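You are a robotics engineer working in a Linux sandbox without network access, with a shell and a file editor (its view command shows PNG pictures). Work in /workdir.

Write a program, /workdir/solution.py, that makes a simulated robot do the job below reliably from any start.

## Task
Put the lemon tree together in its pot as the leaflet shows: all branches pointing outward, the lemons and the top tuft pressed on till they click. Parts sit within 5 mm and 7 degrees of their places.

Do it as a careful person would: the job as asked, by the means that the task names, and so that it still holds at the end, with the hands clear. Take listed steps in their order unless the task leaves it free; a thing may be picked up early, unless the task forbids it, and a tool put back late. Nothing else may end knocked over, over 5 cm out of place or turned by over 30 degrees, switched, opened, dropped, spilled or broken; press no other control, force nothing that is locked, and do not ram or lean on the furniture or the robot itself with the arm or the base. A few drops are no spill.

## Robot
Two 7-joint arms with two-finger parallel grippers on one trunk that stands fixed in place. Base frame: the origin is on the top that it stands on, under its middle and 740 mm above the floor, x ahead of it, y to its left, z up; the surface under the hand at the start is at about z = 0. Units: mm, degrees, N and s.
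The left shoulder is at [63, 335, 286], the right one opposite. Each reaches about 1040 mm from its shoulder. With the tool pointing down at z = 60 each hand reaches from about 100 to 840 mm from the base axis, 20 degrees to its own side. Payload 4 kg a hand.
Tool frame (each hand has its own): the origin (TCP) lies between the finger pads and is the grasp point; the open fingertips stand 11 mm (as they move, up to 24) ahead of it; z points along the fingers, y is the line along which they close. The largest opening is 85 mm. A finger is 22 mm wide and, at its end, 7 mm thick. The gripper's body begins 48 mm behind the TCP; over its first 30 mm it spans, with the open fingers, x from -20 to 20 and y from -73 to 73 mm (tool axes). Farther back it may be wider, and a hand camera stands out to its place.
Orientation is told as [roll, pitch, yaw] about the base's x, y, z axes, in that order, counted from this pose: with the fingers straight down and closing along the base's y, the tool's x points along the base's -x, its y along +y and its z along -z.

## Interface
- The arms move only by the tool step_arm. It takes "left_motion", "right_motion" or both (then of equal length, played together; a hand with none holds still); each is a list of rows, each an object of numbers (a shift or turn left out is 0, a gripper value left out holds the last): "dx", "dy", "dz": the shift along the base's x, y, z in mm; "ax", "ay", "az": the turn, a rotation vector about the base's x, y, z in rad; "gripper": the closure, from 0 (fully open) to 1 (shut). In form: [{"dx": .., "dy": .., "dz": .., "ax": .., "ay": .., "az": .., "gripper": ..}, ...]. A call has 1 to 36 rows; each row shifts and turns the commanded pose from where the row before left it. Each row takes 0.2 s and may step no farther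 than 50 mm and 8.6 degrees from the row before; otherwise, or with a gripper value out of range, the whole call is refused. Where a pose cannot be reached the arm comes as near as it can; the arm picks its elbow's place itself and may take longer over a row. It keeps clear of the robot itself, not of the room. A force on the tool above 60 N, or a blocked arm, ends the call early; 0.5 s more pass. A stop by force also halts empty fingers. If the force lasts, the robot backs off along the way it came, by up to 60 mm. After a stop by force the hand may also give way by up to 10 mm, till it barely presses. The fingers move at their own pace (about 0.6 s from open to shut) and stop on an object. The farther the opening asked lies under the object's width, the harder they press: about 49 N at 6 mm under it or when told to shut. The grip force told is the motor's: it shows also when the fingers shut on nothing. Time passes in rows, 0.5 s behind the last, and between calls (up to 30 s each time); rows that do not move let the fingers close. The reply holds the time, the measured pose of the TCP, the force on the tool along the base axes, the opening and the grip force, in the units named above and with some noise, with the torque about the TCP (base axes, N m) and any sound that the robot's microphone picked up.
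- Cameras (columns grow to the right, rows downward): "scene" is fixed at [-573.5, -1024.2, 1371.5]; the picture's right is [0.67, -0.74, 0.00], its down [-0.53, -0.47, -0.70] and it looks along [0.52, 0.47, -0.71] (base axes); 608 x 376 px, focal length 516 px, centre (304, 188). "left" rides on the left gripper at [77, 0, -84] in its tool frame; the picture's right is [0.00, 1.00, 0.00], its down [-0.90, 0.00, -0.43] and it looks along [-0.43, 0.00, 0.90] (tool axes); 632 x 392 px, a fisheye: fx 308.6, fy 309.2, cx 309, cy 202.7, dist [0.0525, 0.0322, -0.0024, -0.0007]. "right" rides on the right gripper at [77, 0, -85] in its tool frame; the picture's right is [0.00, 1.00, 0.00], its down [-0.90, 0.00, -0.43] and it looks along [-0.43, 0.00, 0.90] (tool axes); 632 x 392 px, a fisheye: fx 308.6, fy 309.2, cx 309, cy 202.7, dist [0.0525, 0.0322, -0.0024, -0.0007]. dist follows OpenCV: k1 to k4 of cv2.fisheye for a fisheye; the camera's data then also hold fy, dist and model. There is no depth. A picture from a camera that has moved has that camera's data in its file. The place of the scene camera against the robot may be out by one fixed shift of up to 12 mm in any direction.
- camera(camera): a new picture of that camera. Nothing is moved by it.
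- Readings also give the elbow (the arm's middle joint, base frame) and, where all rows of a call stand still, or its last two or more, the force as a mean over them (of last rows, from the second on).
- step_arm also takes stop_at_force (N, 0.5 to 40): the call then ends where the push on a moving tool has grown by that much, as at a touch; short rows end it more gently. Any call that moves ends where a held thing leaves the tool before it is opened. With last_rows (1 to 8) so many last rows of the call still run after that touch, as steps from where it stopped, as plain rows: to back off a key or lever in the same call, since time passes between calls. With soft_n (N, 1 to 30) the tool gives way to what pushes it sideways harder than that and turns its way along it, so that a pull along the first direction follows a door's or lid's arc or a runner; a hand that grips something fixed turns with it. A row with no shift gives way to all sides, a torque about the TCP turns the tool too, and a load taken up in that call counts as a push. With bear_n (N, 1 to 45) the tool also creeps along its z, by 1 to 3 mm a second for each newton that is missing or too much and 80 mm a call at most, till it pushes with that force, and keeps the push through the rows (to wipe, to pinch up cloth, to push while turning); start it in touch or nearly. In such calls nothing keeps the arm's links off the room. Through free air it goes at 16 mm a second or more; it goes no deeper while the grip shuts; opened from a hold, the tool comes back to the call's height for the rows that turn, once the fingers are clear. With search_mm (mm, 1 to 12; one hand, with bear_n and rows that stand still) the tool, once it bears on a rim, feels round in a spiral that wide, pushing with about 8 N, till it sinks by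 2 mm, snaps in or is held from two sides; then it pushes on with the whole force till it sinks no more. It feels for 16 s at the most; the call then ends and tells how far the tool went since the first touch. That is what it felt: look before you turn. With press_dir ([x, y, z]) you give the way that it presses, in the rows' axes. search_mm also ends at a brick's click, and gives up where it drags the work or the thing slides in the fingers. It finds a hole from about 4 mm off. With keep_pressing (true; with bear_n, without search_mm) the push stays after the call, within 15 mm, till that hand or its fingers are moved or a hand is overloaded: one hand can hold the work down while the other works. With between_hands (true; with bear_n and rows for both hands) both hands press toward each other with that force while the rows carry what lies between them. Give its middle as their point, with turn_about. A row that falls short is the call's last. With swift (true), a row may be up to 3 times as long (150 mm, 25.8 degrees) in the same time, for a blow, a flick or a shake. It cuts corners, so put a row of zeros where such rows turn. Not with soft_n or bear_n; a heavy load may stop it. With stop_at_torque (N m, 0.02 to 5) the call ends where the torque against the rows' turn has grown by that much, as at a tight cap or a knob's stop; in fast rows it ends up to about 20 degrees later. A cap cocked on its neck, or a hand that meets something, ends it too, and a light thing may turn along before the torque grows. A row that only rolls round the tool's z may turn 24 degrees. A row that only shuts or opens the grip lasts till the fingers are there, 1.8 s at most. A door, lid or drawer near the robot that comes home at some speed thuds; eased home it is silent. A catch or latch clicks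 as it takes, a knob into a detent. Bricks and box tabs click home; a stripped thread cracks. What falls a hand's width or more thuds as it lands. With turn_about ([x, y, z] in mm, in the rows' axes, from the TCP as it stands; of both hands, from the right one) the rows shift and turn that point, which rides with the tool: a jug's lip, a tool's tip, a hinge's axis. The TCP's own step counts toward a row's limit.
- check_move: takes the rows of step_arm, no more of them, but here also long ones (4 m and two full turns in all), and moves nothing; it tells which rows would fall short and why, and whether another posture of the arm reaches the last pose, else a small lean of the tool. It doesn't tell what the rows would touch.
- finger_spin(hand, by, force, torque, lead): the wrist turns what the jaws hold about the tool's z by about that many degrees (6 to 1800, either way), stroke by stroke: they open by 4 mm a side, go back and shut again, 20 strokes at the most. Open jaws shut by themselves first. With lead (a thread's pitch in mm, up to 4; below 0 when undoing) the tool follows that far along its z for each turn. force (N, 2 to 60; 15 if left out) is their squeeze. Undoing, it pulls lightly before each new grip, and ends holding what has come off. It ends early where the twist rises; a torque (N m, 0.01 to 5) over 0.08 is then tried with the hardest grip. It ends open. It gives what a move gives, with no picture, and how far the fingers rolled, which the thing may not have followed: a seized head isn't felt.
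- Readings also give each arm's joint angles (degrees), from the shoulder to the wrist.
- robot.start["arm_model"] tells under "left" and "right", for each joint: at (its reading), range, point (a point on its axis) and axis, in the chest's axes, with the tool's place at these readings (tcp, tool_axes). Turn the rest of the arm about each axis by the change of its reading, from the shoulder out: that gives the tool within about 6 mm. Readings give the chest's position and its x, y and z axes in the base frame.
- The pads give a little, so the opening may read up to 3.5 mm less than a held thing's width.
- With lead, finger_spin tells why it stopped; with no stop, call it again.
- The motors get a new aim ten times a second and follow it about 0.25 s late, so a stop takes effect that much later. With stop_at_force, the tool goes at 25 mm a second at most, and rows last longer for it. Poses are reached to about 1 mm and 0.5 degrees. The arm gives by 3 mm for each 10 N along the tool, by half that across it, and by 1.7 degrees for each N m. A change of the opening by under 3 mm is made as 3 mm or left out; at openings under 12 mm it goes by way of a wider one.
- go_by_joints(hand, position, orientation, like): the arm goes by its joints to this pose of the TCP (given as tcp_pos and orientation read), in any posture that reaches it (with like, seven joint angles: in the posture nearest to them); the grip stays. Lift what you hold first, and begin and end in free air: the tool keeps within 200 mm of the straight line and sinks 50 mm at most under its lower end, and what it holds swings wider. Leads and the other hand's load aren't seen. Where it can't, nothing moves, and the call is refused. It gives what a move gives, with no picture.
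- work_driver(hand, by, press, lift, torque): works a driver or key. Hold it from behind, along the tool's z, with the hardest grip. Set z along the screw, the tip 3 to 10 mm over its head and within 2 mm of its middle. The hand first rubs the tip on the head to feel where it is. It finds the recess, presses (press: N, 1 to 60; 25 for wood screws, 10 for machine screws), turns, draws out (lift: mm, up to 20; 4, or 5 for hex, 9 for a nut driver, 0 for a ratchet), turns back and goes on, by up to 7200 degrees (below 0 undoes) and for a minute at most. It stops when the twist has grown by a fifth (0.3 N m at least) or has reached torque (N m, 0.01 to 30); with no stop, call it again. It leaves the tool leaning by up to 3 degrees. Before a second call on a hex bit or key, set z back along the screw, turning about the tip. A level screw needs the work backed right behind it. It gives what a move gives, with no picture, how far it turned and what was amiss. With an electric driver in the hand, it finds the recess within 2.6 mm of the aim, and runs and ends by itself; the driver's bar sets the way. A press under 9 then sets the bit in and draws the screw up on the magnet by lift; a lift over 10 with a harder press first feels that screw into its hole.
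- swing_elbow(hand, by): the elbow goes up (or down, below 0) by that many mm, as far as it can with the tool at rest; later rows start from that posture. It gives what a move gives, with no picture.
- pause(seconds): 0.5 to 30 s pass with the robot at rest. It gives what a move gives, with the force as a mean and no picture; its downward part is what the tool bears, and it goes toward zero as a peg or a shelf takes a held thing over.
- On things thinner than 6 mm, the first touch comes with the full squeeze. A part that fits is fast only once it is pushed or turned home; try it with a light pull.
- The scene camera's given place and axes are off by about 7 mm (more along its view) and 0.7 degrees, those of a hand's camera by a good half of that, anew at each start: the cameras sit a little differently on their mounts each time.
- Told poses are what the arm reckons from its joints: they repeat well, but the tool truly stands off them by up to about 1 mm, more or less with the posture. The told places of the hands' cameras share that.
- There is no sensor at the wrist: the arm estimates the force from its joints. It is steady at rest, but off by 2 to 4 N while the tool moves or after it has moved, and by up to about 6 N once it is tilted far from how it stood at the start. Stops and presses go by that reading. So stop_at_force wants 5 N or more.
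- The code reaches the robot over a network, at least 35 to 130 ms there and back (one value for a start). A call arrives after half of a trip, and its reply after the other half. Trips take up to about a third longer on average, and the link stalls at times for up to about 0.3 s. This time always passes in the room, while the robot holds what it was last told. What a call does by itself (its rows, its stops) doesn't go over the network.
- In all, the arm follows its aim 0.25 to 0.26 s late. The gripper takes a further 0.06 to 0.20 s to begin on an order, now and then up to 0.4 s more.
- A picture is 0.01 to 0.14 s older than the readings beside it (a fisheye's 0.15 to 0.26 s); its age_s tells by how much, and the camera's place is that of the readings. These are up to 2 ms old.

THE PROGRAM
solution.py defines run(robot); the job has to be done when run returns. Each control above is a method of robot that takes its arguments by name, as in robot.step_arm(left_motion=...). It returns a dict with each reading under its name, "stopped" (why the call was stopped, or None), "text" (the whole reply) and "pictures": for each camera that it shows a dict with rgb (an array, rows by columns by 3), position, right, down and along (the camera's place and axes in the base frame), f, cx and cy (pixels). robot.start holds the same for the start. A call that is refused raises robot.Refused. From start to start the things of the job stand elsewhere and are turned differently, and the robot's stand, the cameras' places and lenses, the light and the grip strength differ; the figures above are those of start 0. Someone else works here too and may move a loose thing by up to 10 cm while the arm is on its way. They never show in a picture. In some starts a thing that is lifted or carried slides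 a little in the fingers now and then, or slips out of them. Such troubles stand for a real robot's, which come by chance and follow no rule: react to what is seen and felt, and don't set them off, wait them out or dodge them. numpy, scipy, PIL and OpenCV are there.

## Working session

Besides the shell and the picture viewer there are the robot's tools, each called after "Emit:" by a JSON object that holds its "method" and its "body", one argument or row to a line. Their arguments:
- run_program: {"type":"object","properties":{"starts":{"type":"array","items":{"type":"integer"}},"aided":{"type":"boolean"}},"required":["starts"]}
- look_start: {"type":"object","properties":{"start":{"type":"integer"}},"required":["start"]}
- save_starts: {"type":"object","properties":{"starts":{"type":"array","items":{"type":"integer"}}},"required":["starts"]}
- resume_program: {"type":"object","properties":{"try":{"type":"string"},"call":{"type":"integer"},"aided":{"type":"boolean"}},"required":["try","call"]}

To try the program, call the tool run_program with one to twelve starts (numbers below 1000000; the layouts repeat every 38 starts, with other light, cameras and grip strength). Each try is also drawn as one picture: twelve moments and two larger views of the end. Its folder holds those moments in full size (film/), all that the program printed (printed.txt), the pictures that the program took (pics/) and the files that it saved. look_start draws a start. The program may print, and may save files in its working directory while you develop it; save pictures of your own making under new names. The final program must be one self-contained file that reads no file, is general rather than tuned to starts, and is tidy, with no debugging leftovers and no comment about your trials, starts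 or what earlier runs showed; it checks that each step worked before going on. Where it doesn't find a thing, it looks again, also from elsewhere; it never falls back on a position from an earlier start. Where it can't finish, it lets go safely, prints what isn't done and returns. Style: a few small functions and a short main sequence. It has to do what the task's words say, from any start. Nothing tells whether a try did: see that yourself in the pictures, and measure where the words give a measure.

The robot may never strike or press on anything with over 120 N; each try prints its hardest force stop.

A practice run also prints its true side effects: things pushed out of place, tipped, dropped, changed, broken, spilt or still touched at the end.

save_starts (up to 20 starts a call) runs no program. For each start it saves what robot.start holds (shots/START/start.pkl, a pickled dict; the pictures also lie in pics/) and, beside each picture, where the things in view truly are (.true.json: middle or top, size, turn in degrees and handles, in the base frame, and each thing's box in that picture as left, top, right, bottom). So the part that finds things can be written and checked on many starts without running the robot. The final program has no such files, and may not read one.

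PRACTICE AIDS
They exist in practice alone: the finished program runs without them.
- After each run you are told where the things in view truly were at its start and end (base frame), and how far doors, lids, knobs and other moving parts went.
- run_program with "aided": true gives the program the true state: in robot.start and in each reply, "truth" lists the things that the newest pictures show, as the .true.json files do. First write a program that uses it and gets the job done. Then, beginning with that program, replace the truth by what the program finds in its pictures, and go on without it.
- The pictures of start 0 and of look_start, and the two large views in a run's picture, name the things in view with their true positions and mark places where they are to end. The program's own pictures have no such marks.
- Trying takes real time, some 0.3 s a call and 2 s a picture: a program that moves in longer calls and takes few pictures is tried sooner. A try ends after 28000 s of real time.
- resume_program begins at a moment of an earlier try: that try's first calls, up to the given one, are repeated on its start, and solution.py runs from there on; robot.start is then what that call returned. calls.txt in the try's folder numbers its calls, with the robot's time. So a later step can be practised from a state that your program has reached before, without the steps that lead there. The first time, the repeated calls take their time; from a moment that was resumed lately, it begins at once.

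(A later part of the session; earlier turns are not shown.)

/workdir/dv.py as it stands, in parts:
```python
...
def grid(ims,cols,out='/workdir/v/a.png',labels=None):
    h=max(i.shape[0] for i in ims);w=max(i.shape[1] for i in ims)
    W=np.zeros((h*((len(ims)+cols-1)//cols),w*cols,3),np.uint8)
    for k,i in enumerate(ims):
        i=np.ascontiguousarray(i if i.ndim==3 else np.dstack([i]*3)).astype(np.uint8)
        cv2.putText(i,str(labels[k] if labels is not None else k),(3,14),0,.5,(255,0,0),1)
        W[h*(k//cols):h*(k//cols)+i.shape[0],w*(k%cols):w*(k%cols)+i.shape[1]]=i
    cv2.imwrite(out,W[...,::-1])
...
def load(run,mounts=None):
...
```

```bash
cd /workdir && cat src/s00_geom.py src/s10_kin.py src/s15_shape.py src/s20_view.py
```

```text
import itertools
import time

import cv2
import numpy as np
from scipy import ndimage
from scipy.sparse import csgraph
from scipy.spatial import cKDTree
from scipy.spatial.transform import Rotation

HANDS = ("left", "right")
X, Y, Z = np.eye(3)
DOWN = np.diag([-1.0, 1.0, -1.0])


class Setback(Exception):
    """A step did not work; it may be tried again."""


# ---------------------------------------------------------------- poses (4 x 4, mm)

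def unit(v):
    v = np.asarray(v, float)
    return v / np.maximum(np.linalg.norm(v, axis=-1, keepdims=True), 1e-9)


def pose(rot=np.eye(3), pos=(0, 0, 0)):
    rot, pos = np.asarray(rot, float), np.asarray(pos, float)
    out = np.zeros(np.broadcast_shapes(rot.shape[:-2], pos.shape[:-1]) + (4, 4))
    out[..., :3, :3], out[..., :3, 3], out[..., 3, 3] = rot, pos, 1
    return out


def spin(vec):
    """Rotation matrices of rotation vectors."""
    vec = np.asarray(vec, float)
    return Rotation.from_rotvec(vec.reshape(-1, 3)).as_matrix().reshape(vec.shape[:-1] + (3, 3))


def turn(axis, degrees):
    return pose(spin(np.radians(degrees)[..., None] * unit(axis)))


def shift(vec):
    return pose(pos=vec)


def inv(frame):
    back = np.swapaxes(frame[..., :3, :3], -1, -2)
    return pose(back, -(back @ frame[..., :3, 3:])[..., 0])


def apply(frame, points):
    """Points (n, 3) or one point carried by one frame or by a stack of frames."""
    points = np.asarray(points, float)
    if points.ndim == 1:
        return frame[..., :3, :3] @ points + frame[..., :3, 3]
    return points @ np.swapaxes(frame[..., :3, :3], -1, -2) + frame[..., None, :3, 3]


def rotvec(rot):
    return Rotation.from_matrix(rot.reshape(-1, 3, 3)).as_rotvec().reshape(rot.shape[:-2] + (3,))


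def gap(a, b):
    """The shift and the rotation vector, both in base axes, that lead from pose a to pose b."""
    return b[..., :3, 3] - a[..., :3, 3], rotvec(b[..., :3, :3] @ np.swapaxes(a[..., :3, :3], -1, -2))


def apart(a, b):
    """How far two poses differ, in mm and degrees."""
    step, twist = gap(a, b)
    return np.linalg.norm(step, axis=-1), np.degrees(np.linalg.norm(twist, axis=-1))


def between(a, b, shares):
    step, twist = gap(a, b)
    shares = np.asarray(shares, float)[..., None]
    return pose(spin(shares * twist) @ a[:3, :3], a[:3, 3] + shares * step)


def frame_from(z, y, pos=(0, 0, 0)):
    """The frame with this z axis and a y axis as near to y as may be."""
    z = unit(z)
    x = unit(np.cross(y, z))
    return pose(np.stack(np.broadcast_arrays(x, np.cross(z, x), z), -1), pos)


def wrap(angle, period=2 * np.pi):
    return (angle + period / 2) % period - period / 2
from s00_geom import *


# ---------------------------------------------------------------- arm kinematics

def euler_zyz(rot, sign):
    """Angles a, b, c with rot = Rz(a) Ry(b) Rz(c), where b has the given sign."""
    return (np.arctan2(sign * rot[..., 1, 2], sign * rot[..., 0, 2]),
            sign * np.arccos(np.clip(rot[..., 2, 2], -1, 1)),
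            np.arctan2(sign * rot[..., 2, 1], -sign * rot[..., 2, 0]))


class Arm:
    """Forward and inverse kinematics of one arm; joint angles are in rad."""

    def __init__(self, model, chest):
        self.limits = np.radians(model["range"])
        self.points, self.axes, back = [], [], shift(chest)
        for point, axis, at in zip(np.array(model["point"]), unit(model["axis"]), model["at"]):
            self.points.append(apply(back, point))
            self.axes.append(back[:3, :3] @ axis)
            back = back @ shift(point) @ turn(axis, -at) @ shift(-point)
        self.tool = back @ frame_from(model["tool_axes"][2], model["tool_axes"][1], model["tcp"])
        self.points, self.axes = np.array(self.points), np.array(self.axes)
        self.signs = np.sign(self.axes.sum(1))
        self.shoulder = np.r_[self.points[0, :2], self.points[1, 2]]
        self.upper, self.fore, self.hand = np.diff(np.r_[self.points[[1, 3, 5], 2], self.tool[2, 3]])

    def chain(self, q):
        """Joint points, joint axes and the tool's pose."""
        rot, pos, points, axes = np.eye(3), np.zeros(q.shape[:-1] + (3,)), [], []
        for i, (point, axis) in enumerate(zip(self.points, self.axes)):
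            cross = np.cross(np.eye(3), axis)
            angle = q[..., i, None, None]
            points.append(rot @ point + pos)
            rot = rot @ (np.eye(3) + np.sin(angle) * cross + (1 - np.cos(angle)) * (cross @ cross))
            axes.append(rot @ axis)
            pos = points[-1] - rot @ point
        return np.stack(points, -2), np.stack(axes, -2), pose(rot, pos) @ self.tool

    def polish(self, q, target, rounds=3):
        """The postures next to q that reach the targets, and how far they stay off."""
        for _ in range(rounds):
            points, axes, tool = self.chain(q)
            step, twist = gap(tool, target)
            jac = np.concatenate([np.cross(axes, tool[..., None, :3, 3] - points) / 300, axes], -1)
            miss = np.concatenate([step / 300, twist], -1)[..., None]
            q = q + (jac @ np.linalg.solve(np.swapaxes(jac, -1, -2) @ jac + 1e-4 * np.eye(6), miss))[..., 0]
        mm, degrees = apart(self.chain(q)[2], target)
        return q, mm + degrees

    def postures(self, targets, swivels=np.arange(-90, 91, 15)):
        """For n tool poses, (n, m, 7) postures that about reach them; NaN where none does."""
        reach = (targets[:, :3, 3] - self.hand * targets[:, :3, 2] - self.shoulder)[:, None]
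        length = np.linalg.norm(reach, axis=-1)
        with np.errstate(invalid="ignore"):
            bend = np.arccos((length ** 2 - self.upper ** 2 - self.fore ** 2) / (2 * self.upper * self.fore))
        rise = np.nan_to_num(np.arctan2(self.fore * np.sin(bend), self.upper + self.fore * np.cos(bend)))
        along = unit(reach)
        side = unit(np.cross(Z, along))
        angle = np.radians(swivels)[None, :, None]
        hinge = np.cos(angle) * side + np.sin(angle) * np.cross(along, side)
        limb = np.cos(rise)[..., None] * along + np.sin(rise)[..., None] * np.cross(along, hinge)
        upper = frame_from(limb, hinge)[..., :3, :3]
        fore = upper @ spin(np.nan_to_num(bend)[..., None] * Y)
        wrist = np.swapaxes(fore, -1, -2) @ (targets[:, None, :3, :3] @ self.tool[:3, :3].T)
        found = [np.stack(np.broadcast_arrays(*euler_zyz(upper, a), bend, *euler_zyz(wrist, b)), -1)
                 for a in (1, -1) for b in (1, -1)]
        return np.concatenate(found, 1) * self.signs

    def margin(self, q):
        """Degrees left to the nearest joint limit."""
        room = np.minimum(q - self.limits[:, 0], self.limits[:, 1] - q).min(-1)
        return np.nan_to_num(np.degrees(room), nan=-99)
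from s10_kin import *


# ---------------------------------------------------------------- shapes

BARK, LEAF, PEEL, WOOD, DARK, PLAIN = range(6)


def ring(radius, sides=24):
    angle = np.arange(sides) * 2 * np.pi / sides
    return radius * np.c_[np.cos(angle), np.sin(angle), np.zeros(sides)]


def square(width, depth=None):
    return np.array([[1, 1, 0], [-1, 1, 0], [-1, -1, 0], [1, -1, 0]]) * [width / 2, (depth or width) / 2, 0]


def spread(a, b, spacing):
    """Evenly spaced points on the segments from a to b, and the segment that each lies on."""
    counts = np.maximum(1, np.ceil(np.linalg.norm(b - a, axis=1) / spacing)).astype(int)
    index = np.repeat(np.arange(len(a)), counts)
    share = (np.arange(len(index)) - np.repeat(np.cumsum(counts) - counts, counts) + 0.5) / counts[index]
    return a[index] + share[:, None] * (b - a)[index], index, share, counts[index]


def thin_out(points, spacing):
    """Indices of one point for each cell of this size."""
    cells = np.floor(points / spacing).astype(np.int64) @ [1 << 40, 1 << 20, 1]
    return np.unique(cells, return_index=True)[1]


class Shape:
    """A rigid form: coloured surface points, and edge samples that show where their two faces part."""

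    def __init__(self, grain=1.5):
        self.grain = grain
        self.points, self.colours = np.zeros((0, 3)), np.zeros(0, int)
        self.edges, self.edge_colours = np.zeros((0, 5, 3)), np.zeros(0, int)

    def add_edges(self, a, b, out, face1, face2, colour):
        a, b, out, face1, face2 = (v.reshape(-1, 3) for v in np.broadcast_arrays(a, b, out, face1, face2))
        place, i, _, counts = spread(a, b, 1.7 * self.grain)
        rows = np.stack([place, (b - a)[i] / counts[:, None], out[i], face1[i], face2[i]], 1)
        self.edges = np.concatenate([self.edges, rows])
        self.edge_colours = np.r_[self.edge_colours, np.full(len(rows), colour)]

    def add_surface(self, grid, colour):
        """Points all over a grid of quadrangles."""
        a, b, c, d = (v.reshape(-1, 3) for v in (grid[:-1, :-1], grid[1:, :-1], grid[:-1, 1:], grid[1:, 1:]))
        left, i, share, _ = spread(a, b, self.grain * 0.7)
        points = spread(left, c[i] + share[:, None] * (d - c)[i], self.grain * 0.7)[0]
        points = points[thin_out(points, self.grain)]
        self.points, self.colours = np.r_[self.points, points], np.r_[self.colours, np.full(len(points), colour)]

    def skin(self, rings, colour):
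        """A closed body through a row of rings, which run anticlockwise about its length."""
        rings = np.array(rings, float)
        rings = np.concatenate([rings[:1] * 0.01 + rings[0].mean(0) * 0.99, rings,
                                rings[-1:] * 0.01 + rings[-1].mean(0) * 0.99])
        ahead = np.roll(rings, -1, 1)
        self.add_surface(np.concatenate([rings, rings[:, :1]], 1), colour)
        if colour != PLAIN:
            faces = unit(np.cross(ahead[1:] - rings[:-1], rings[1:] - ahead[:-1]))
            beside = np.roll(faces, 1, 1)[1:-1]
            self.add_edges(rings[1:-2], rings[2:-1], faces[1:-1] + beside, faces[1:-1], beside, colour)
            self.add_edges(rings[1:-1], ahead[1:-1], faces[:-1] + faces[1:], faces[:-1], faces[1:], colour)
        return self

    def lathe(self, profile, colour, at=(0, 0, 0), sides=24):
        return self.skin([ring(radius, sides) + z * Z + at for z, radius in profile], colour)

    def box(self, low, high, colour):
        low, high = np.array(low, float), np.array(high, float)
        base = square(*(high - low)[:2]) + (low + high) / 2 * [1, 1, 0]
        return self.skin([base + low[2] * Z, base + high[2] * Z], colour)

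    def tenon(self, width, length, chamfer):
        return self.skin([square(width - 2 * chamfer) - length * Z, square(width) - (length - 2 * chamfer) * Z,
                          square(width)], BARK)

    def stem(self, path):
        """A round stem through rows of x, z and radius."""
        centres = np.array([[x, 0, z] for x, z, _ in path], float)
        frames = frame_from(np.gradient(centres, axis=0), Y, centres)
        return self.skin([apply(frame, ring(row[2], 16)) for frame, row in zip(frames, path)], BARK)

    def mark(self, outline, dark_inside=True):
        """The border between a dark and a light patch on a level face."""
        ahead = np.roll(outline, -1, 0)
        out = np.cross(ahead - outline, Z) * (1 if dark_inside else -1)
        self.add_edges(outline, ahead, out, Z, -Z, DARK)
        return self

    def leaf(self, base, tip, width, arch, roll=0.0, cup=0.0):
        """A pointed leaf, arched along its midrib and cupped across it."""
        base, tip = np.array(base, float), np.array(tip, float)
        side, up = (frame_from(tip - base, np.cross(Z, tip - base)) @ turn(Z, roll))[:3, [1, 0]].T * [[1], [-1]]
        t, across = np.linspace(0, 1, 13)[:, None, None], np.linspace(-1, 1, 5)[None, :, None]
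        half = width / 2 * np.sin(np.pi * t ** 0.85) ** 0.8
        grid = base + t * (tip - base) + 4 * t * (1 - t) * arch * up + half * (across * side + cup * abs(across) * up)
        self.add_surface(grid, LEAF)
        for rim, sign in ((grid[:, 0], -1), (grid[:, -1], 1)):
            self.add_edges(rim[1:-1], rim[2:], sign * side, up, -up, LEAF)
        return self
from s10_kin import *


# ---------------------------------------------------------------- pictures

class Shot:
    """A hand camera's picture, with both tools' poses and openings at that time."""

    def __init__(self, picture, hand, tools, widths, mounts):
        self.hand, self.tools, self.widths, self.mounts = hand, tools, widths, mounts
        self.rgb = np.asarray(picture["rgb"], np.float32)
        self.size = np.array(self.rgb.shape[1::-1])
        self.told = frame_from(picture["along"], picture["down"], picture["position"])
        self.focal = np.array([picture["f"], picture.get("fy", picture["f"])])
        self.centre = np.array([picture["cx"], picture["cy"]])
        self.dist = np.r_[np.asarray(picture["dist"])[::-1], 1]

    @property
    def camera(self):
        return self.told @ self.mounts[self.hand]

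    def project(self, points, camera=None):
        """Pixels and distances of points in the base frame."""
        camera = self.camera if camera is None else camera
        local = (points - camera[:3, 3]) @ camera[:3, :3]
        radius = np.maximum(np.hypot(local[..., 0], local[..., 1]), 1e-6)
        angle = np.minimum(np.arctan2(radius, local[..., 2]), 1.5)
        scale = angle * np.polyval(self.dist, angle ** 2) / radius
        return local[..., :2] * scale[..., None] * self.focal + self.centre, np.hypot(radius, local[..., 2])

    def inside(self, pixels, border=0):
        return ((pixels >= border) & (pixels <= self.size - 1 - border)).all(-1)


def sample(image, pixels):
    """An image's values at an (n, m, 2) array of pixels."""
    return cv2.remap(image, pixels.astype(np.float32), None, cv2.INTER_LINEAR, borderMode=cv2.BORDER_REPLICATE)
```

```bash
cd /workdir && cat src/s25_fit.py src/s30_parts.py
```

```text
from s20_view import *
from s15_shape import *


# ---------------------------------------------------------------- fitting shapes to pictures

def depth_map(shot, points, cell=3):
    """The distance of the nearest of these points behind each cell of the picture."""
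    pixels, dist = shot.project(points)
    keep = shot.inside(pixels)
    depth = np.full(shot.size[::-1] // cell + 1, 1e4, np.float32)
    np.minimum.at(depth, tuple((pixels[keep, ::-1] / cell).astype(int).T), dist[keep].astype(np.float32))
    return cv2.morphologyEx(depth, cv2.MORPH_OPEN, np.ones((3, 3)))


def visible(shot, pixels, dist, depth, slack, cell=3):
    cells = np.clip((pixels / cell).astype(int), 0, (shot.size - 1) // cell)
    return shot.inside(pixels, 5) & (dist < depth[cells[..., 1], cells[..., 0]] + slack)


def outline(shot, shape, frame, camera, depth):
    """The shape's edges that this picture should show: places, outward normals, lengths in pixels, colours."""
    sight = shape.edges[:, 0] - apply(inv(frame), camera[:3, 3])
    facing = np.einsum("nfk,nk->nf", shape.edges[:, 3:], unit(sight))
    keep = (facing[:, 0] * facing[:, 1] < 0) & ((shape.edge_colours != DARK) | (facing[:, 0] < -0.3))
    edges, sight = shape.edges[keep], sight[keep]
    normal = np.cross(unit(sight), edges[:, 1])
    normal *= np.sign((normal * edges[:, 2]).sum(1))[:, None]
    places = apply(frame, edges[:, 0])
    pixels, dist = shot.project(places, camera)
    seen = visible(shot, pixels, dist, depth, 12)
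    length = np.linalg.norm(normal, axis=1) * shot.focal[0] / dist
    return places[seen], unit(normal[seen]) @ frame[:3, :3].T, length[seen], shape.edge_colours[keep][seen]


def find_edges(shot, camera, places, normals, colours, reach):
    """How many pixels outward from each place its edge really lies, and how clear that edge is."""
    pixels, dist = shot.project(places, camera)
    step = (shot.project(places + normals * dist[:, None] / shot.focal[0], camera)[0] - pixels)[:, None]
    offsets = np.arange(-reach - 3, reach + 4.0)
    profile = np.zeros((len(places), len(offsets)), np.float32)
    for colour in np.unique(colours):
        rows = colours == colour
        profile[rows] = sample(shot.maps[colour], pixels[rows, None] + offsets[:, None] * step[rows])
    drop = ndimage.correlate1d(profile, np.array([1, 2, 1, 0, -1, -2, -1]) / 4, axis=1)[:, 3:-3]
    best = np.argmax(np.minimum(drop, 0.7 + 0.1 * drop) * (1 - 0.5 * (offsets[3:-3] / reach) ** 2), 1)
    found, clear = offsets[3:-3][best], np.clip(2.5 * drop[np.arange(len(best)), best] - 0.5, 0, 1)
    for _ in range(2):
        rgb = sample(shot.rgb, pixels[:, None] + (found[:, None] + np.arange(-2.5, 2.6, 0.5))[..., None] * step)
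        outer = rgb[:, -2:].mean(1)
        contrast = rgb[:, :2].mean(1) - outer
        share = np.einsum("nsk,nk->ns", rgb[:, 2:-2] - outer[:, None], contrast) / ((contrast ** 2).sum(1)[:, None] + 1)
        found = found + np.clip(0.5 * share.sum(1) - 1.75, -1, 1)
    return found, clear * np.clip(np.linalg.norm(contrast, axis=1) / 25, 0, 1)
from s25_fit import *


# ---------------------------------------------------------------- the kit, as measured (mm)

def quarter_turns(frame, start=0):
    return turn(Z, start + 90 * np.arange(4)) @ frame


def with_sockets(shape, sockets, width):
    for socket in sockets:
        shape.mark(apply(socket, square(width)))
    return shape


def with_leaves(shape, base, rows):
    """Leaves from one base: rows of tip, width, arch, roll and cup; those off the middle come in pairs."""
    for (x, y, z), width, arch, roll, cup in rows:
        for side in (1, -1) if y else (1,):
            shape.leaf(base, (x, side * y, z), width, arch, side * roll, cup)
    return shape


def peg_shape():
    return Shape().skin([square(6.2), square(7.8) + 1.6 * Z, square(7.8) + 27.3 * Z], BARK)


def pot_shape():
    shape = Shape(2.5).lathe([(0, 56), (62, 64), (63, 67), (78, 67), (78, 61), (72, 61)], PLAIN)
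    shape.add_surface(np.array([ring(r, 48) + 74 * Z for r in (17, 60)]), LEAF)
    return with_sockets(shape.mark(ring(15.8) + POT_SOCKET[:3, 3], False), [POT_SOCKET], 14)


def thick_shape():
    shape = Shape().tenon(14, 33.5, 1.5)
    shape.lathe([(0, 11.8), (9, 10.4), (43, 9.5), (49.6, 12.7), (55.8, 23.75), (77, 23.75)], BARK)
    return with_sockets(with_sockets(shape, [THIN_SOCKET], 10.55), BRANCH_SOCKETS, 8.55)


def thin_shape():
    shape = Shape().tenon(10, 22, 1.4).lathe([(0, 7.75), (28.4, 7.5), (37.7, 12.9), (44.3, 20.8), (65.1, 20.8)], BARK)
    shape.lathe([(65.1, 6.1), (95.1, 6.1)], BARK).lathe([(95.1, 3), (107.7, 3), (109.2, 1.5)], BARK)
    return with_sockets(shape, SPRIG_SOCKETS, 8.6)


def branch_shape():
    shape = peg_shape().stem([(0, 27.7, 5.5), (5, 31.8, 5.6), (12, 34.9, 5.6), (30, 33.7, 5.6), (66, 33.9, 5.6)])
    shape.lathe([(33, 4.2), (43.6, 8.9)], LEAF, (69.3, 0, 0), 16).lathe([(43.6, 2.8), (56.4, 2.8)], LEAF, (69.3, 0, 0), 12)
    return with_leaves(shape, (69.8, 0, 32.4), [((125.2, 0, 26.2), 25.5, 6.9, 0, 0.2),
                                                ((105, 35.9, 20.3), 25.7, 6.6, 8, 0.2),
                                                ((73, 39.8, 10.2), 25.3, 6.5, 13, 0.16)])


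def sprig_shape():
    shape = peg_shape().stem([(0, 27.9, 5.05), (6, 35.8, 5.05), (14, 41.1, 5.05), (28, 46.8, 5.05), (45.8, 52.1, 5.05)])
    shape.lathe([(58, 3), (65, 7)], PLAIN, (48, 0, 0), 8)
    return with_leaves(shape, (45.9, 0, 52.3), [((97.3, 0, 53.6), 23.6, 6.4, 0, 0.2),
                                                ((81.3, 28.1, 69.7), 23.6, 6.5, 7.7, 0.13),
                                                ((79.4, 23.8, 28.4), 23.7, 7.6, 8.5, 0.02)])


def lemon_shape():
    return Shape().lathe([(0, 4.5), (2, 9.8), (6, 14.9), (12, 18.9), (20, 21.3), (28, 22.3), (36, 21.8), (44, 19.1),
                          (50, 15.4), (54, 10.7), (58, 5.6), (61, 3.8), (62, 1)], PEEL)


def tuft_shape():
    shape = Shape().lathe([(0.5, 7.2), (2.5, 7.9), (28, 7.9), (33.8, 5.7)], BARK)
    for angle in (0, 120, 240):
        shape.leaf((0, 0, 32.3), apply(turn(Z, angle), (23.9, 0, 74)), 21, 4.6, 0, 0.16)
        shape.leaf((0, 0, 31.7), apply(turn(Z, angle + 60), (12.2, 0, 83.7)), 21.6, 4.9, 0, 0.24)
    return shape


POT_SOCKET = shift([0, 0, 74.5])
THIN_SOCKET = shift([0, 0, 77])
BRANCH_SOCKETS = quarter_turns(shift([15.9, 0, 77]))
SPRIG_SOCKETS = quarter_turns(shift([13.6, 0, 65.1]), 45)
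LEMON_SEAT = shift([69.3, 0, 43.6])
TUFT_SEAT = shift([0, 0, 95.1])

SHAPES = {"pot": pot_shape(), "thick trunk": thick_shape(), "thin trunk": thin_shape(), "branch": branch_shape(),
          "sprig": sprig_shape(), "lemon": lemon_shape(), "tuft": tuft_shape(),
          "rack": Shape(3).box((-160, -75, 0), (160, 75, 30), WOOD),
          "leaflet": Shape(6).skin([[(0, y, 0), (150, y, 262), (205, y, 0)] for y in (-213, 213)], PLAIN)}
```

```bash
cd /workdir && cat src/s35_body.py exp/common.py geo.py dv.py
```

```text
from s30_parts import *


# ---------------------------------------------------------------- the robot's body, as balls (x, y, z, radius)

CAMERA = frame_from([-0.431, 0, 0.902], [-0.902, 0, -0.431], [77, 0, -84.5])


def chain_of_balls(a, b, radius, count, offsets=((0, 0, 0),)):
    centres = (np.linspace(a, b, count)[:, None] + np.array(offsets)).reshape(-1, 3)
    return np.c_[centres, np.full(len(centres), radius)]


def knuckle_angle(width):
    return np.arccos((width / 2 - 4.9) / 57.15)


def finger_tip(width):
    """How far the fingertips stand ahead of the TCP at this opening."""
    return 57.15 * np.sin(knuckle_angle(width)) - 32


def finger_balls(width):
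    tip, side, crank = finger_tip(width), width / 2, knuckle_angle(width) - np.radians(56)
    pivot = np.array([0, side + 7.8, tip - 45.3])
    elbow, lever = pivot + (0, 18, -5.5), (0, 30.6 + 31.8 * np.cos(crank), 31.8 * np.sin(crank) - 83.4)
    finger = np.concatenate([
        chain_of_balls((0, side + 3.5, tip - 3.2), (0, side + 3.5, tip - 34), 3.6, 7, np.outer([-7.7, -2.6, 2.6, 7.7], X)),
        chain_of_balls((0, side + 7.5, tip - 11), (0, side + 7.5, tip - 38), 5.5, 5, np.outer([-4, 4], X)),
        chain_of_balls(pivot, elbow, 7.5, 3, np.outer([-7, 7], X)),
        chain_of_balls(elbow, lever, 8, 6, np.outer([-7, 7], X)),
        chain_of_balls(pivot, (0, 12.7, -77.4), 7, 7, np.outer([-13, 0, 13], X))])
    return np.r_[finger, finger * [1, -1, 1, 1]]


PALM = np.concatenate([
    chain_of_balls((0, -11, -64), (0, 11, -64), 16, 2), chain_of_balls((0, -42, -84), (0, 42, -84), 15, 5),
    np.c_[ring(26, 8) - 112 * Z, np.full(8, 14)], chain_of_balls((0, 0, -135), (0, 0, -195), 41, 3),
    chain_of_balls((-42, 0, -94), (-42, 0, -108), 21, 2), chain_of_balls((58, -28, -152), (58, 28, -152), 21, 3),
    chain_of_balls((45, 0, -118), (62, 0, -110), 9, 2), [[81, 0, -97, 21]]])
POLE = np.concatenate([chain_of_balls((-40, 0, 40), (40, 0, 70), 55, 4), chain_of_balls((-10, 0, 120), (-10, 0, 900), 35, 20)])


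def hand_balls(width):
    return np.r_[finger_balls(width), PALM]


def carry(frame, balls):
    centres = apply(frame, balls[:, :3])
    return np.concatenate([centres, np.broadcast_to(balls[:, 3:], centres.shape[:-1] + (1,))], -1)


def link_balls(arm, q):
    """Balls along the upper arm (6), the forearm (6) and the wrist (2)."""
    points, _, tool = arm.chain(q)
    shoulder, elbow, wrist = (points[..., i, None, :] for i in (1, 3, 5))
    centres = np.concatenate([shoulder + np.linspace(0.3, 1, 6)[:, None] * (elbow - shoulder),
                              elbow + np.linspace(0.17, 1, 6)[:, None] * (wrist - elbow),
                              apply(tool, np.outer([-270, -230], Z))], -2)
    radii = np.broadcast_to(np.repeat([62.0, 54, 47], [6, 6, 2])[:, None], centres.shape[:-1] + (1,))
    return np.concatenate([centres, radii], -1), tool


def column_balls(arm):
    return chain_of_balls(arm.shoulder * [1, 1, 0.03], arm.shoulder, 53, 9)


def ball_gap(a, b):
    """The least gap between each set of balls in a and the balls b."""
    dist = (a[..., :3] ** 2).sum(-1)[..., None] - 2 * a[..., :3] @ np.swapaxes(b[..., :3], -1, -2)
    dist = np.sqrt(np.maximum(dist + (b[..., :3] ** 2).sum(-1)[..., None, :], 0))
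    return ((dist - b[..., None, :, 3]).min(-1) - a[..., 3]).min(-1)


class Space:
    """What a moving arm has to keep clear of: the table, the walls, things and the rest of the robot."""

    def __init__(self, points, balls, corner):
        self.tree, self.balls, self.corner = cKDTree(np.r_[points, [[0, 0, -1e4]]]), balls, corner

    def gap(self, balls, limit=40):
        """The least gap around each set of balls, up to the limit."""
        centres, radii = balls[..., :3], balls[..., 3]
        free = np.minimum(centres[..., 2], (self.corner - centres[..., :2]).min(-1))
        for group, bound in ((radii <= 16, 16), (radii > 16, 62)):
            free[group] = np.minimum(free[group], self.tree.query(centres[group], distance_upper_bound=bound + limit)[0])
        return np.minimum((free - radii).min(-1), np.minimum(ball_gap(balls, self.balls) - ROBOT_ROOM, limit))

    def link_gap(self, arm, q, limit=40):
        return self.gap(link_balls(arm, q)[0], limit)

    def arm_gap(self, arm, q, load, limit=40):
        """The least gap around an arm in these postures, with these balls riding on its tool."""
        links, tool = link_balls(arm, q)
        riding = carry(tool, load)
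        return np.minimum(self.gap(np.concatenate([links, riding], -2), limit), ball_gap(riding, links[..., :6, :]))


ROBOT_ROOM = 12


# ---------------------------------------------------------------- choosing postures and ways

SWIVELS = np.arange(-75, 76, 15)


def posture_costs(arm, tools, q_now=None):
    """The postures that about reach these tool poses, and what each costs (inf if it is of no use)."""
    q = arm.postures(tools, SWIVELS)
    degrees = np.degrees(np.nan_to_num(q))
    room = np.minimum(arm.margin(q), np.minimum(abs(degrees[..., 5]), degrees[..., 3] - 10))
    cost = (np.tile(SWIVELS, 4) / 45) ** 2 + (np.maximum(0, 25 - room) / 8) ** 2 + 2.0 * (degrees[..., 1] < -25)
    if q_now is not None:
        cost = cost + abs(degrees - np.degrees(q_now)).max(-1) / 50
    return q, np.where(room > 8, cost, np.inf)


def clear_posture(arm, space, tools, q_now=None):
    """Postures along a short row of tool poses that keep the links clear, and their cost; or None."""
    q, cost = (v[0] for v in posture_costs(arm, tools[:1], q_now))
    order = np.argsort(cost)[:min(10, np.isfinite(cost).sum())]
    if not len(order):
        return None
    rows, good = [q[order]], np.ones(len(order), bool)
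    for tool in tools:
        row, miss = arm.polish(rows[-1], tool, 4)
        good &= (miss < 0.5) & (arm.margin(row) > 5) & (abs(row[:, 5]) > 0.1) & (row[:, 3] > 0.25)
        good &= space.link_gap(arm, row, 20) > 12
        rows.append(row)
    return (np.array(rows[1:])[:, np.argmax(good)], cost[order][np.argmax(good)]) if good.any() else None


def sweep(a, b, step=0.035):
    return np.linspace(a, b, int(abs(b - a).max() / step) + 2)


def route(arm, space, load, start, end, rng):
    """Postures from start to end with clear, straight ways between them; None if none is found."""
    need = min(18, 0.75 * space.arm_gap(arm, np.array([start, end]), load).min() - 1)

    def blocked(a, b):
        way = sweep(a, b)
        return any(space.arm_gap(arm, way[k::4], load, 20).min(initial=99) < need for k in (2, 0, 1, 3))

    if not blocked(start, end):
        return [start, end]
    share = np.clip(rng.uniform(-0.3, 1.3, (500, 1)), 0, 1)
    nodes = start + share * (end - start) + rng.normal(size=(500, 7)) * rng.uniform(0.08, 0.7, (500, 1))
    nodes = nodes[arm.margin(nodes) > 10]
    nodes = np.r_[[start, end], nodes[space.arm_gap(arm, nodes, load) > 30][:150]]
    cost = abs(nodes[:, None] - nodes).max(-1) + 0.3 * np.linalg.norm(nodes[:, None] - nodes, axis=-1) + 0.3
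    passed = {}
    for _ in range(400):
        before = csgraph.dijkstra(cost, indices=1, return_predecessors=True)[1]
        path = [0]
        while path[-1] > 1 or len(path) == 1:
            path.append(before[path[-1]])
        if path[-1] < 0:
            break
        for a, b in zip(path, path[1:]):
            if (a, b) not in passed:
                passed[a, b] = not blocked(nodes[a], nodes[b])
            if not passed[a, b]:
                cost[a, b] = cost[b, a] = np.inf
                break
        else:
            return list(nodes[path])
    return None


def legs(arm, a, b):
    """The way from a to b, cut into pieces on which the tool keeps near its straight line."""
    places = arm.chain(np.linspace(a, b, 15))[2][:, :3, 3]
    bow = np.linalg.norm(places - np.linspace(places[0], places[-1], 15), axis=1).max()
    if bow < 130 and places[:, 2].min() > places[[0, -1], 2].min() - 25:
        return [b]
    return legs(arm, a, (a + b) / 2) + legs(arm, (a + b) / 2, b)
import pickle
CAM=frame_from([-0.4308,0,0.9024],[-0.9024,0,-0.4308],[77,0,-84.5])
def reading_pose(r,h):
    return pose(Rotation.from_euler('xyz',r[h+'_orientation'],degrees=True).as_matrix()@DOWN,r[h+'_tcp_pos'])
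class Bot:
    def __init__(s,robot):
        s.r=robot; s.last=robot.start; s.shots=[]
        m=robot.start['arm_model'] if 'arm_model' in robot.start else pickle.load(open('/workdir/shots/0/start.pkl','rb'))['arm_model']
        s.arms={h:Arm(m[h],robot.start['chest position']) for h in HANDS}
    def T(s,h): return reading_pose(s.last,h)
    def q(s,h): return np.radians(s.last[h+'_joint angles'])
    def line(s,h,T,g=None,step=40,still=1,**kw):
        d,rv=gap(s.T(h),T)
        n=int(max(1,np.ceil(np.linalg.norm(d)/step),np.ceil(np.degrees(np.linalg.norm(rv))/8)))
        row=dict(zip(['dx','dy','dz','ax','ay','az'],map(float,np.r_[d,rv]/n)))
        if g is not None: row['gripper']=g
        s.last=s.r.step_arm(**{h+'_motion':[row]*n+[{'dx':0}]*still},**kw)
        return s.last
    def grip(s,h,g):
        s.last=s.r.step_arm(**{h+'_motion':[{'gripper':g}]+[{'dx':0}]*2}); return s.last
    def best(s,h,Ts):
        a=s.arms[h]; Q=a.postures(Ts,np.arange(-45,46,15))
        c=np.abs(Q-s.q(h)).max(-1)*20+np.maximum(0,25-a.margin(Q))*3+np.abs(np.tile(np.arange(-45,46,15),4))*.3
        c=np.where(a.margin(Q)>6,c,1e9)
        i,j=np.unravel_index(np.nanargmin(c),c.shape)
        if c[i,j]>1e8: return None,None
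        return Ts[i],a.polish(Q[i,j],Ts[i])[0]
    def go(s,h,Ts):
        T,q=s.best(h,Ts.reshape(-1,4,4))
        if T is None: print('unreachable'); return False
        o=Rotation.from_matrix(T[:3,:3]@DOWN.T).as_euler('xyz',degrees=True)
        t0=s.last['t']; q0=s.q(h); w=time.time()
        try: s.last=s.r.go_by_joints(hand=h,position=T[:3,3].tolist(),orientation=o.tolist(),like=np.degrees(q).tolist())
        except s.r.Refused as e: print('refused',e); return False
        print('go',h,'dq',np.degrees(np.abs(q-q0).max()).round(),'dt',round(s.last['t']-t0,1),'real',round(time.time()-w,1),'off',np.round(apart(s.T(h),T),2),'qoff',np.degrees(s.q(h)-q).round(1),s.last['stopped'])
        return True
    def snap(s,h,tag=''):
        s.last=s.r.pause(seconds=0.5); w=time.time()
        r=s.r.camera(camera=h)
        s.shots.append(dict(tag=tag,hand=h,pic=r['pictures'][h],tools={k:s.T(k) for k in HANDS},width={k:s.last[k+'_grip_width'] for k in HANDS},truth=r.get('truth')))
        pickle.dump(s.shots,open('shots.pkl','wb'))
    def view(s,h,target,dist,tilt,az,rolls=None,tag='',via=False):
        # camera stands at azimuth az from the target, tilt from the vertical
        d=-np.array([np.sin(np.radians(tilt))*np.cos(np.radians(az)),np.sin(np.radians(tilt))*np.sin(np.radians(az)),np.cos(np.radians(tilt))])
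        out=np.array([np.cos(np.radians(az)),np.sin(np.radians(az)),0])
        C=frame_from(d,-out if tilt<1 else Z,np.array(target)-dist*d)
        Ts=C@turn(Z,np.array([0.] if rolls is None else rolls,float))@inv(CAM)
        if via:
            s.line(h,shift([0,0,max(0,230-s.T(h)[2,3])])@s.T(h),still=0)
            up=shift(np.c_[np.zeros((len(Ts),2)),np.maximum(0,230-Ts[:,2,3])])@Ts
            if not s.go(h,up): return
            k=np.argmin(apart(up,s.T(h))[1]); q0=s.q(h); s.line(h,Ts[k]); print('  line dq',np.degrees(s.q(h)-q0).round(),np.round(apart(s.T(h),Ts[k]),2))
        elif not s.go(h,Ts): return
        s.snap(h,tag)
"""dev: shape-parameter bundle adjustment"""
from dv import *
from s25_fit import *
class Thing:
    def __init__(self, shape, frame, hand=None): self.shape, self.frame, self.hand = shape, frame, hand
    def placed(self, tools): return tools[self.hand] @ self.frame if self.hand else self.frame
def rough_maps(shot,white):
    c=np.log(cv2.GaussianBlur(shot.rgb,(0,0),.7)+4)-np.log(white)
    rg=c[...,0]-c[...,1]; gb=c[...,1]-c[...,2]; l=c.mean(-1)
    sg=lambda x:1/(1+np.exp(-x))
    shot.maps={BARK:sg((rg-.17)*25)*sg((rg-.55*gb)*25),LEAF:sg((-rg-.08)*25),PEEL:sg((gb-1.0)*6),WOOD:sg((gb-.2)*15),DARK:-l*1.0}
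def nudge(T,d): return pose(spin(d[3:])@T[:3,:3],T[:3,3]+d[:3])
def draw(shot,things,sc=3,r=(110,100),c=None,meas=True):
    pts=np.concatenate([apply(t.placed(shot.tools),t.shape.points) for t in things])
    if c is None: c=shot.project(apply(things[0].placed(shot.tools),things[0].shape.points).mean(0))[0]
    im=crop(np.clip(255*(shot.rgb/255)**.8,0,255).astype(np.uint8),c,r,sc); depth=depth_map(shot,pts)
    for t in things:
        P,N,L,C=outline(shot,t.shape,t.placed(shot.tools),shot.camera,depth)
        if not len(P): continue
        for u,k in zip((shot.project(P)[0]-c+r)*sc,C):
            cv2.circle(im,tuple(np.round(u*16).astype(int)),12,[(0,255,255),(255,0,255),(0,0,255),(0,0,255),(255,255,0)][k],-1,cv2.LINE_AA,4)
    return im
def bundle(items,make,x0,sig,iters=8,reach0=8,free_shot=0.0,verbose=True):
    """make(x)->list of (shot,shape,frame,camera). Gauss-Newton on x, edges topologically fixed."""
    x=np.array(x0,float); sig=np.array(sig,float)
    for it in range(iters):
        reach=max(2,int(round(reach0*.65**it)))
        base=make(x); obs=[]
        for shot,shape,frame,cam in base:
            depth=depth_map(shot,apply(shot.camera@inv(cam)@frame,shape.points))
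            P,N,L,C=outline(shot,shape,frame,cam,depth)
            if len(P)==0: obs.append(None); continue
            s,w=find_edges(shot,cam,P,N,C,reach)
            idx=cKDTree(apply(frame,shape.edges[:,0])).query(P)[1]
            Pc=apply(inv(cam),P); Nc=N@cam[:3,:3]; d=np.linalg.norm(Pc,axis=1)
            obs.append((idx,Nc*(shot.focal[0]/d)[:,None],Pc,s,w*np.minimum(L,4)/4))
        def res(b):
            out=[]
            for (shot,shape,frame,cam),(_,sh0,_,_),o in zip(b,base,obs):
                if o is None: continue
                if len(shape.edges)==len(sh0.edges): E=shape.edges[o[0],0]
                else: raise ValueError
                out.append(((apply(inv(cam)@frame,E)-o[2])*o[1]).sum(1))
            return np.concatenate(out)
        J=[]
        for k in range(len(x)):
            for h in (1e-4*sig[k],-1e-4*sig[k]):
                e=x.copy(); e[k]+=h
                try: J.append(res(make(e))/h); break
                except ValueError: pass
            else: J.append(np.zeros_like(res(base)))
        J=np.array(J).T; s=np.concatenate([o[3] for o in obs if o]); w0=np.concatenate([o[4] for o in obs if o]); d=np.zeros(len(x))
        for _ in range(5):
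            w=w0/(1+((s-J@d)/(.25*reach))**2)
            H=J.T@(J*w[:,None])+np.diag(1/sig**2); d=np.linalg.solve(H,J.T@(w*s)-(x-x0)/sig**2)
        x=x+d
    if verbose: print('n',w0.sum().round(),'rms',np.sqrt((w*(s-J@d)**2).sum()/w.sum()).round(2),'inl',(w.sum()/w0.sum()).round(2))
    return x
import pickle, numpy as np, cv2, sys
sys.path.insert(0,'/workdir/src')
np.set_printoptions(precision=2,suppress=True,linewidth=170)
def grid(ims,cols,out='/workdir/v/a.png',labels=None):
    h=max(i.shape[0] for i in ims);w=max(i.shape[1] for i in ims)
    W=np.zeros((h*((len(ims)+cols-1)//cols),w*cols,3),np.uint8)
    for k,i in enumerate(ims):
        i=np.ascontiguousarray(i if i.ndim==3 else np.dstack([i]*3)).astype(np.uint8)
        cv2.putText(i,str(labels[k] if labels is not None else k),(3,14),0,.5,(255,0,0),1)
        W[h*(k//cols):h*(k//cols)+i.shape[0],w*(k%cols):w*(k%cols)+i.shape[1]]=i
    cv2.imwrite(out,W[...,::-1])
def crop(rgb,c=(309,203),r=(100,100),sc=2):
    M=np.array([[1/sc,0,c[0]-r[0]],[0,1/sc,c[1]-r[1]]],float)
    return cv2.warpAffine(rgb,M,(int(2*r[0]*sc),int(2*r[1]*sc)),flags=cv2.INTER_CUBIC|cv2.WARP_INVERSE_MAP)
def rectify(shot,T,x,y,sc=5,grid_=10,camera=None):
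    """picture drawn on the plane z=0 of frame T; x,y ranges; y up"""
    from s00_geom import apply
    xs=np.arange(x[0],x[1],1/sc); ys=np.arange(y[1],y[0],-1/sc)
    P=np.stack(np.broadcast_arrays(xs[None],ys[:,None],0),-1)
    px,_=shot.project(P@T[:3,:3].T+T[:3,3],camera)
    im=cv2.remap(shot.rgb,px.astype(np.float32),None,cv2.INTER_CUBIC)
    im=np.clip(255*(np.clip(im,0,255)/255)**.75,0,255).astype(np.uint8)
    if grid_:
        o=im.copy()
        for gx in np.arange(np.ceil(x[0]/grid_)*grid_,x[1],grid_):
            u=int(round((gx-x[0])*sc)); cv2.line(o,(u,0),(u,im.shape[0]),(0,255,255),1); cv2.putText(im,str(int(gx)),(u-8,im.shape[0]-4),0,.35,(255,0,0))
        for gy in np.arange(np.ceil(y[0]/grid_)*grid_,y[1],grid_):
            v=int(round((y[1]-gy)*sc)); cv2.line(o,(0,v),(im.shape[1],v),(0,255,255),1); cv2.putText(im,str(int(gy)),(2,v+4),0,.35,(255,0,0))
        im=(im*.75+o*.25).astype(np.uint8)
    return im
def load(run,mounts=None):
    from s20_view import Shot
    import glob
    S=pickle.load(open(glob.glob(f'/workdir/runs/{run:03d}_*/shots.pkl')[0],'rb'))
    mounts=mounts or {h:np.eye(4) for h in ('left','right')}
    out=[]
    for s in S:
        o=Shot(s['pic'],s['hand'],s['tools'],s['width'],mounts); o.tag=s['tag']; o.truth=s.get('truth'); out.append(o)
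    return out
def loadpic(path,mounts):
    import json
    from s20_view import Shot
    p=json.load(open(path+'.json')); p['rgb']=cv2.imread(path+'.png')[...,::-1].copy()
    return Shot(p,'left' if 'left' in path else 'right',{},{},mounts)
```

View /workdir/start0/pics/000_scene.png

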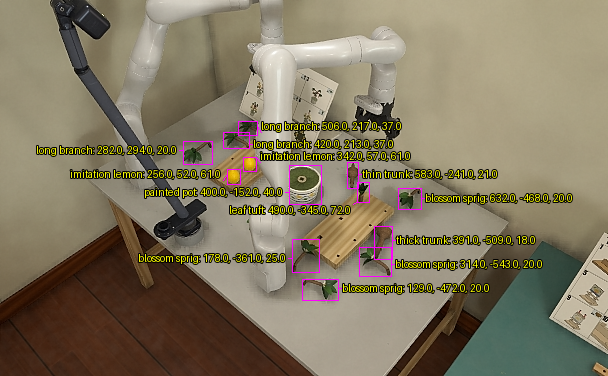

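```bash
cd /workdir && ls shots/0 shots/0/pics runs runs/003_start0 runs/003_start0/pics | head -120; cat shots/0/pics/*scene*.true.json | head -c 3000; python3 -c "
import pickle
s=pickle.load(open('shots/0/start.pkl','rb'))
print(s.keys()); print(s['arm_model']['left']['range']); print({k:(v if k!='rgb' else v.shape) for k,v in s['pictures']['left'].items()})
"
```

```text
runs:
002_start0
003_start0
004_start0

runs/003_start0:
calls.txt
film
film.png
pics
printed.txt
shots.pkl
solution.py

runs/003_start0/pics:
000_left.json
000_left.png
000_right.json
000_right.png
000_scene.json
000_scene.png
005_right.json
005_right.png
009_right.json
009_right.png
012_right.json
012_right.png
016_right.json
016_right.png
020_right.json
020_right.png
023_right.json
023_right.png
027_right.json
027_right.png
030_right.json
030_right.png
034_right.json
034_right.png
038_right.json
038_right.png
042_right.json
042_right.png
046_right.json
046_right.png
052_right.json
052_right.png
058_right.json
058_right.png
064_right.json
064_right.png
070_right.json
070_right.png
076_right.json
076_right.png
082_right.json
082_right.png
088_right.json
088_right.png
094_right.json
094_right.png
100_right.json
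100_right.png
105_right.json
105_right.png
111_right.json
111_right.png
117_right.json
117_right.png
124_right.json
124_right.png
129_right.json
129_right.png
135_right.json
135_right.png
141_right.json
141_right.png
147_right.json
147_right.png
154_right.json
154_right.png
159_right.json
159_right.png
166_left.json
166_left.png
169_left.json
169_left.png
172_left.json
172_left.png
176_left.json
176_left.png
179_left.json
179_left.png
183_left.json
183_left.png
186_left.json
186_left.png
189_left.json
189_left.png
192_left.json
192_left.png
196_left.json
196_left.png
199_left.json
199_left.png
206_left.json
206_left.png
213_left.json
213_left.png
218_left.json
218_left.png
224_left.json
224_left.png
229_left.json
229_left.png
235_left.json
235_left.png
240_left.json
240_left.png
245_left.json
{"time_s": 0.0, "things": [{"name": "painted pot", "centre": [400.0, -152.0, 40.0], "size": [134.0, 131.0, 79.0], "yaw": 21.0, "tilt": 0, "foot_top_z": [0.0, 79.0], "box": [289, 165, 321, 204]}, {"name": "thick trunk", "centre": [391.0, -509.0, 18.0], "size": [48.0, 48.0, 112.0], "yaw": 107.0, "tilt": 80, "foot_top_z": [-21.0, 56.0], "box": [374, 226, 392, 259]}, {"name": "thin trunk", "centre": [583.0, -241.0, 21.0], "size": [42.0, 42.0, 132.0], "yaw": 125.0, "tilt": 90, "foot_top_z": [0.0, 42.0], "box": [347, 162, 358, 188]}, {"name": "long branch", "centre": [211.0, -142.0, 20.0], "size": [134.0, 80.0, 58.0], "yaw": 180.0, "tilt": 9, "foot_top_z": [-19.0, 59.0]}, {"name": "blossom sprig", "centre": [129.0, -472.0, 20.0], "size": [105.0, 56.0, 73.0], "yaw": -71.0, "tilt": 20, "foot_top_z": [-32.0, 72.0], "box": [302, 279, 338, 300]}, {"name": "long branch", "centre": [282.0, 294.0, 20.0], "size": [134.0, 80.0, 58.0], "yaw": 177.0, "tilt": 9, "foot_top_z": [-19.0, 59.0], "box": [183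, 141, 212, 164]}, {"name": "blossom sprig", "centre": [178.0, -361.0, 25.0], "size": [105.0, 56.0, 73.0], "yaw": 4.0, "tilt": 14, "foot_top_z": [-22.0, 73.0], "box": [292, 239, 319, 272]}, {"name": "long branch", "centre": [420.0, 213.0, 37.0], "size": [134.0, 80.0, 58.0], "yaw": 93.0, "tilt": 2, "foot_top_z": [6.0, 68.0], "box": [223, 132, 249, 148]}, {"name": "blossom sprig", "centre": [314.0, -543.0, 20.0], "size": [105.0, 56.0, 73.0], "yaw": 94.0, "tilt": 20, "foot_top_z": [-32.0, 72.0], "box": [359, 247, 391, 276]}, {"name": "long branch", "centre": [506.0, 217.0, 37.0], "size": [134.0, 80.0, 58.0], "yaw": 93.0, "tilt": 2, "foot_top_z": [6.0, 68.0], "box": [238, 121, 257, 135]}, {"name": "blossom sprig", "centre": [632.0, -468.0, 20.0], "size": [105.0, 56.0, 73.0], "yaw": 178.0, "tilt": 20, "foot_top_z": [-32.0, 72.0], "box": [398, 188, 421, 209]}, {"name": "imitation lemon", "centre": [256.0, 52.0, 61.0], "size": [44.0, 44.0, 62.0], "yaw": -87.0, "tilt": 0, "foot_top_z": [30.0, 92.0], "box": [227, 169, 240, 184]}, {"name": "imitation lemon", "centre": [342.0, 57.0, 61.0], "size": [44.0, 44.0, 62.0], "yaw": -87.0, "tilt": 0, "foot_top_z": [30.0, 92.0], "box": [243, 157, 256, 171]}, {"name": "imitation lemon", "centre": [428.0, 61.0, 61.0], "size": [44.0, 44.0, 62.0], "yaw": -87.0, "tilt": 0, "foot_top_z": [30.0, 92.0]}, {"name": "imitation lemon", "centre": [514.0, 65.0, 61.0], "size": [44.0, 44.0, 62.0], "yaw": -87.0, "tilt": 0, "foot_top_z": [30.0, 92.0]}, {"name": "leaf tuft", "centre": [490.0, -345.0, 72.0], "size": [37.0, 42.0, 83.0], "yaw": -90.0, "tilt": 0, "foot_top_z": [30.0, 113.0], "box": [357, 182, 369, 202]}]}dict_keys(['stopped', 'text', 't', 'left_tcp_pos', 'left_orientation', 'left_contact_force', 'left_moment', 'left_grip_width', 'left_grasp_force',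 'left_joint angles', 'left_elbow', 'right_tcp_pos', 'right_orientation', 'right_contact_force', 'right_moment', 'right_grip_width', 'right_grasp_force', 'right_joint angles', 'right_elbow', 'chest position', 'chest axes', 'pictures', 'arm_model'])
[[-175.0, 175.0], [-126.0, 126.0], [-175.0, 175.0], [2.0, 145.0], [-175.0, 175.0], [-117.0, 117.0], [-175.0, 175.0]]
{'position': array([382.9,  24.5, 449.9]), 'right': array([-6.e-04,  1.e+00, -9.e-04]), 'down': array([9.024e-01, 9.000e-04, 4.308e-01]), 'along': array([ 4.308e-01, -5.000e-04, -9.024e-01]), 'f': 308.6, 'cx': 309.0, 'cy': 202.7, 'fy': 309.2, 'dist': array([ 0.0525,  0.0322, -0.0024, -0.0007]), 'model': 'fisheye', 'age_s': 0.185, 'rgb': (392, 632, 3)}
```

```bash
cd /workdir
python3 -c "
from dv import *
S=load(3)
for i,s in enumerate(S): print(i,s.hand,s.tag,s.told[:3,3].round())
grid([S[i].rgb for i in (0,3,8,14,20,26,33,38,42)],3)
"; cat runs/003_start0/calls.txt | head -20; cat runs/003_start0/printed.txt | head
```

```text
0 right pot [ 316. -152.  257.]
1 right pot [341. -92. 257.]
2 right pot [400. -68. 257.]
3 right pot [459. -93. 257.]
4 right pot [ 484. -152.  257.]
5 right pot [ 460. -212.  257.]
6 right pot [ 400. -236.  257.]
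7 right pot [ 341. -212.  257.]
8 right pot [ 400. -152.  276.]
9 right pot [ 247. -153.  204.]
10 right pot [ 400. -305.  204.]
11 right pot [399.   1. 204.]
12 right thin [ 568. -241.  196.]
13 right thin [ 512. -290.  174.]
14 right thin [ 654. -191.  173.]
15 right thin [ 501. -124.  122.]
16 right thin [ 665. -358.  121.]
17 right thin [ 459. -328.  109.]
18 right thick [ 376. -509.  193.]
19 right thick [ 308. -535.  171.]
20 right thick [ 474. -483.  170.]
21 right thick [ 432. -646.  119.]
22 right thick [ 536. -465.  107.]
23 right thick [ 329. -616.  143.]
24 right sprig [ 632. -317.  109.]
25 right sprig [ 632. -619.  109.]
26 right sprig [ 632. -580.  154.]
27 right sprig [ 508. -469.  144.]
28 right tuft [ 475. -344.  247.]
29 right tuft [ 489. -503.  146.]
30 right tuft [ 489. -186.  147.]
31 left pot [ 316. -152.  256.]
32 left pot [341. -93. 257.]
33 left pot [400. -68. 257.]
34 left pot [460. -93. 257.]
35 left pot [ 485. -153.  257.]
36 left pot [ 460. -212.  257.]
37 left pot [ 401. -237.  256.]
38 left pot [ 341. -212.  257.]
39 left pot [ 400. -153.  276.]
40 left pot [ 248. -153.  205.]
41 left pot [401.   1. 205.]
42 left branch [212.  10. 108.]
43 left branch [212. -30. 155.]
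44 left branch [ 324. -142.  155.]
45 left rackbranch [405. 213. 213.]
46 left rackbranch [270. 211. 178.]
47 left rackbranch [420. 364. 125.]
48 left rackbranch [333. 300. 162.]
49 left lemon [241.  52. 236.]
50 left lemon [ 98.  52. 136.]
51 left lemon [ 257. -107.  136.]
1 4.4 s go_by_joints
2 14.8 s go_by_joints
3 15.9 s pause
4 15.9 s camera
5 18.9 s go_by_joints
6 20.0 s pause
7 20.1 s camera
8 23.1 s go_by_joints
9 24.1 s pause
10 24.2 s camera
11 36.7 s go_by_joints
12 37.7 s pause
13 37.8 s camera
14 40.8 s go_by_joints
15 41.9 s pause
16 41.9 s camera
17 44.9 s go_by_joints
18 46.0 s pause
19 46.0 s camera
20 49.1 s go_by_joints
go left dq 83.0 dt 4.4 real 1.9 off [0.41 0.24] qoff [ 0.8 -0.7 -0.2 -0.1  0.6  0.6 -0.9] None
go right dq 146.0 dt 10.4 real 4.5 off [0.43 0.1 ] qoff [ 0.7 -0.7  1.5  0.  -1.1  0.5  1.2] None
go right dq 46.0 dt 3.0 real 1.4 off [0.4  0.33] qoff [ 1.4 -1.2  2.7 -0.1 -1.9  0.8  2.3] None
go right dq 47.0 dt 3.1 real 1.4 off [0.55 0.3 ] qoff [ 1.2 -1.1  2.6 -0.1 -2.1  0.8  2.4] None
go right dq 166.0 dt 12.6 real 5.8 off [0.67 0.23] qoff [ 0.8 -0.   1.3  0.3 -0.9 -0.3  1. ] None
go right dq 46.0 dt 3.1 real 1.5 off [0.36 0.3 ] qoff [ 0.3 -0.1  0.8  0.1 -0.7 -0.1  0.8] None
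go right dq 46.0 dt 3.0 real 1.6 off [0.08 0.18] qoff [ 0.7 -0.   0.9  0.  -0.1 -0.   0.1] None
go right dq 45.0 dt 3.1 real 1.5 off [0.37 0.22] qoff [ 1.9 -0.1  2.2  0.1 -0.7 -0.2  0.7] None
go right dq 35.0 dt 2.4 real 1.2 off [0.35 0.24] qoff [-0.6  0.  -0.7 -0.1  0.1  0.1 -0. ] None
go right dq 166.0 dt 10.0 real 5.0 off [0.39 0.02] qoff [-1.2 -0.5 -2.3 -0.2  1.2  0.5 -1.2] None
```

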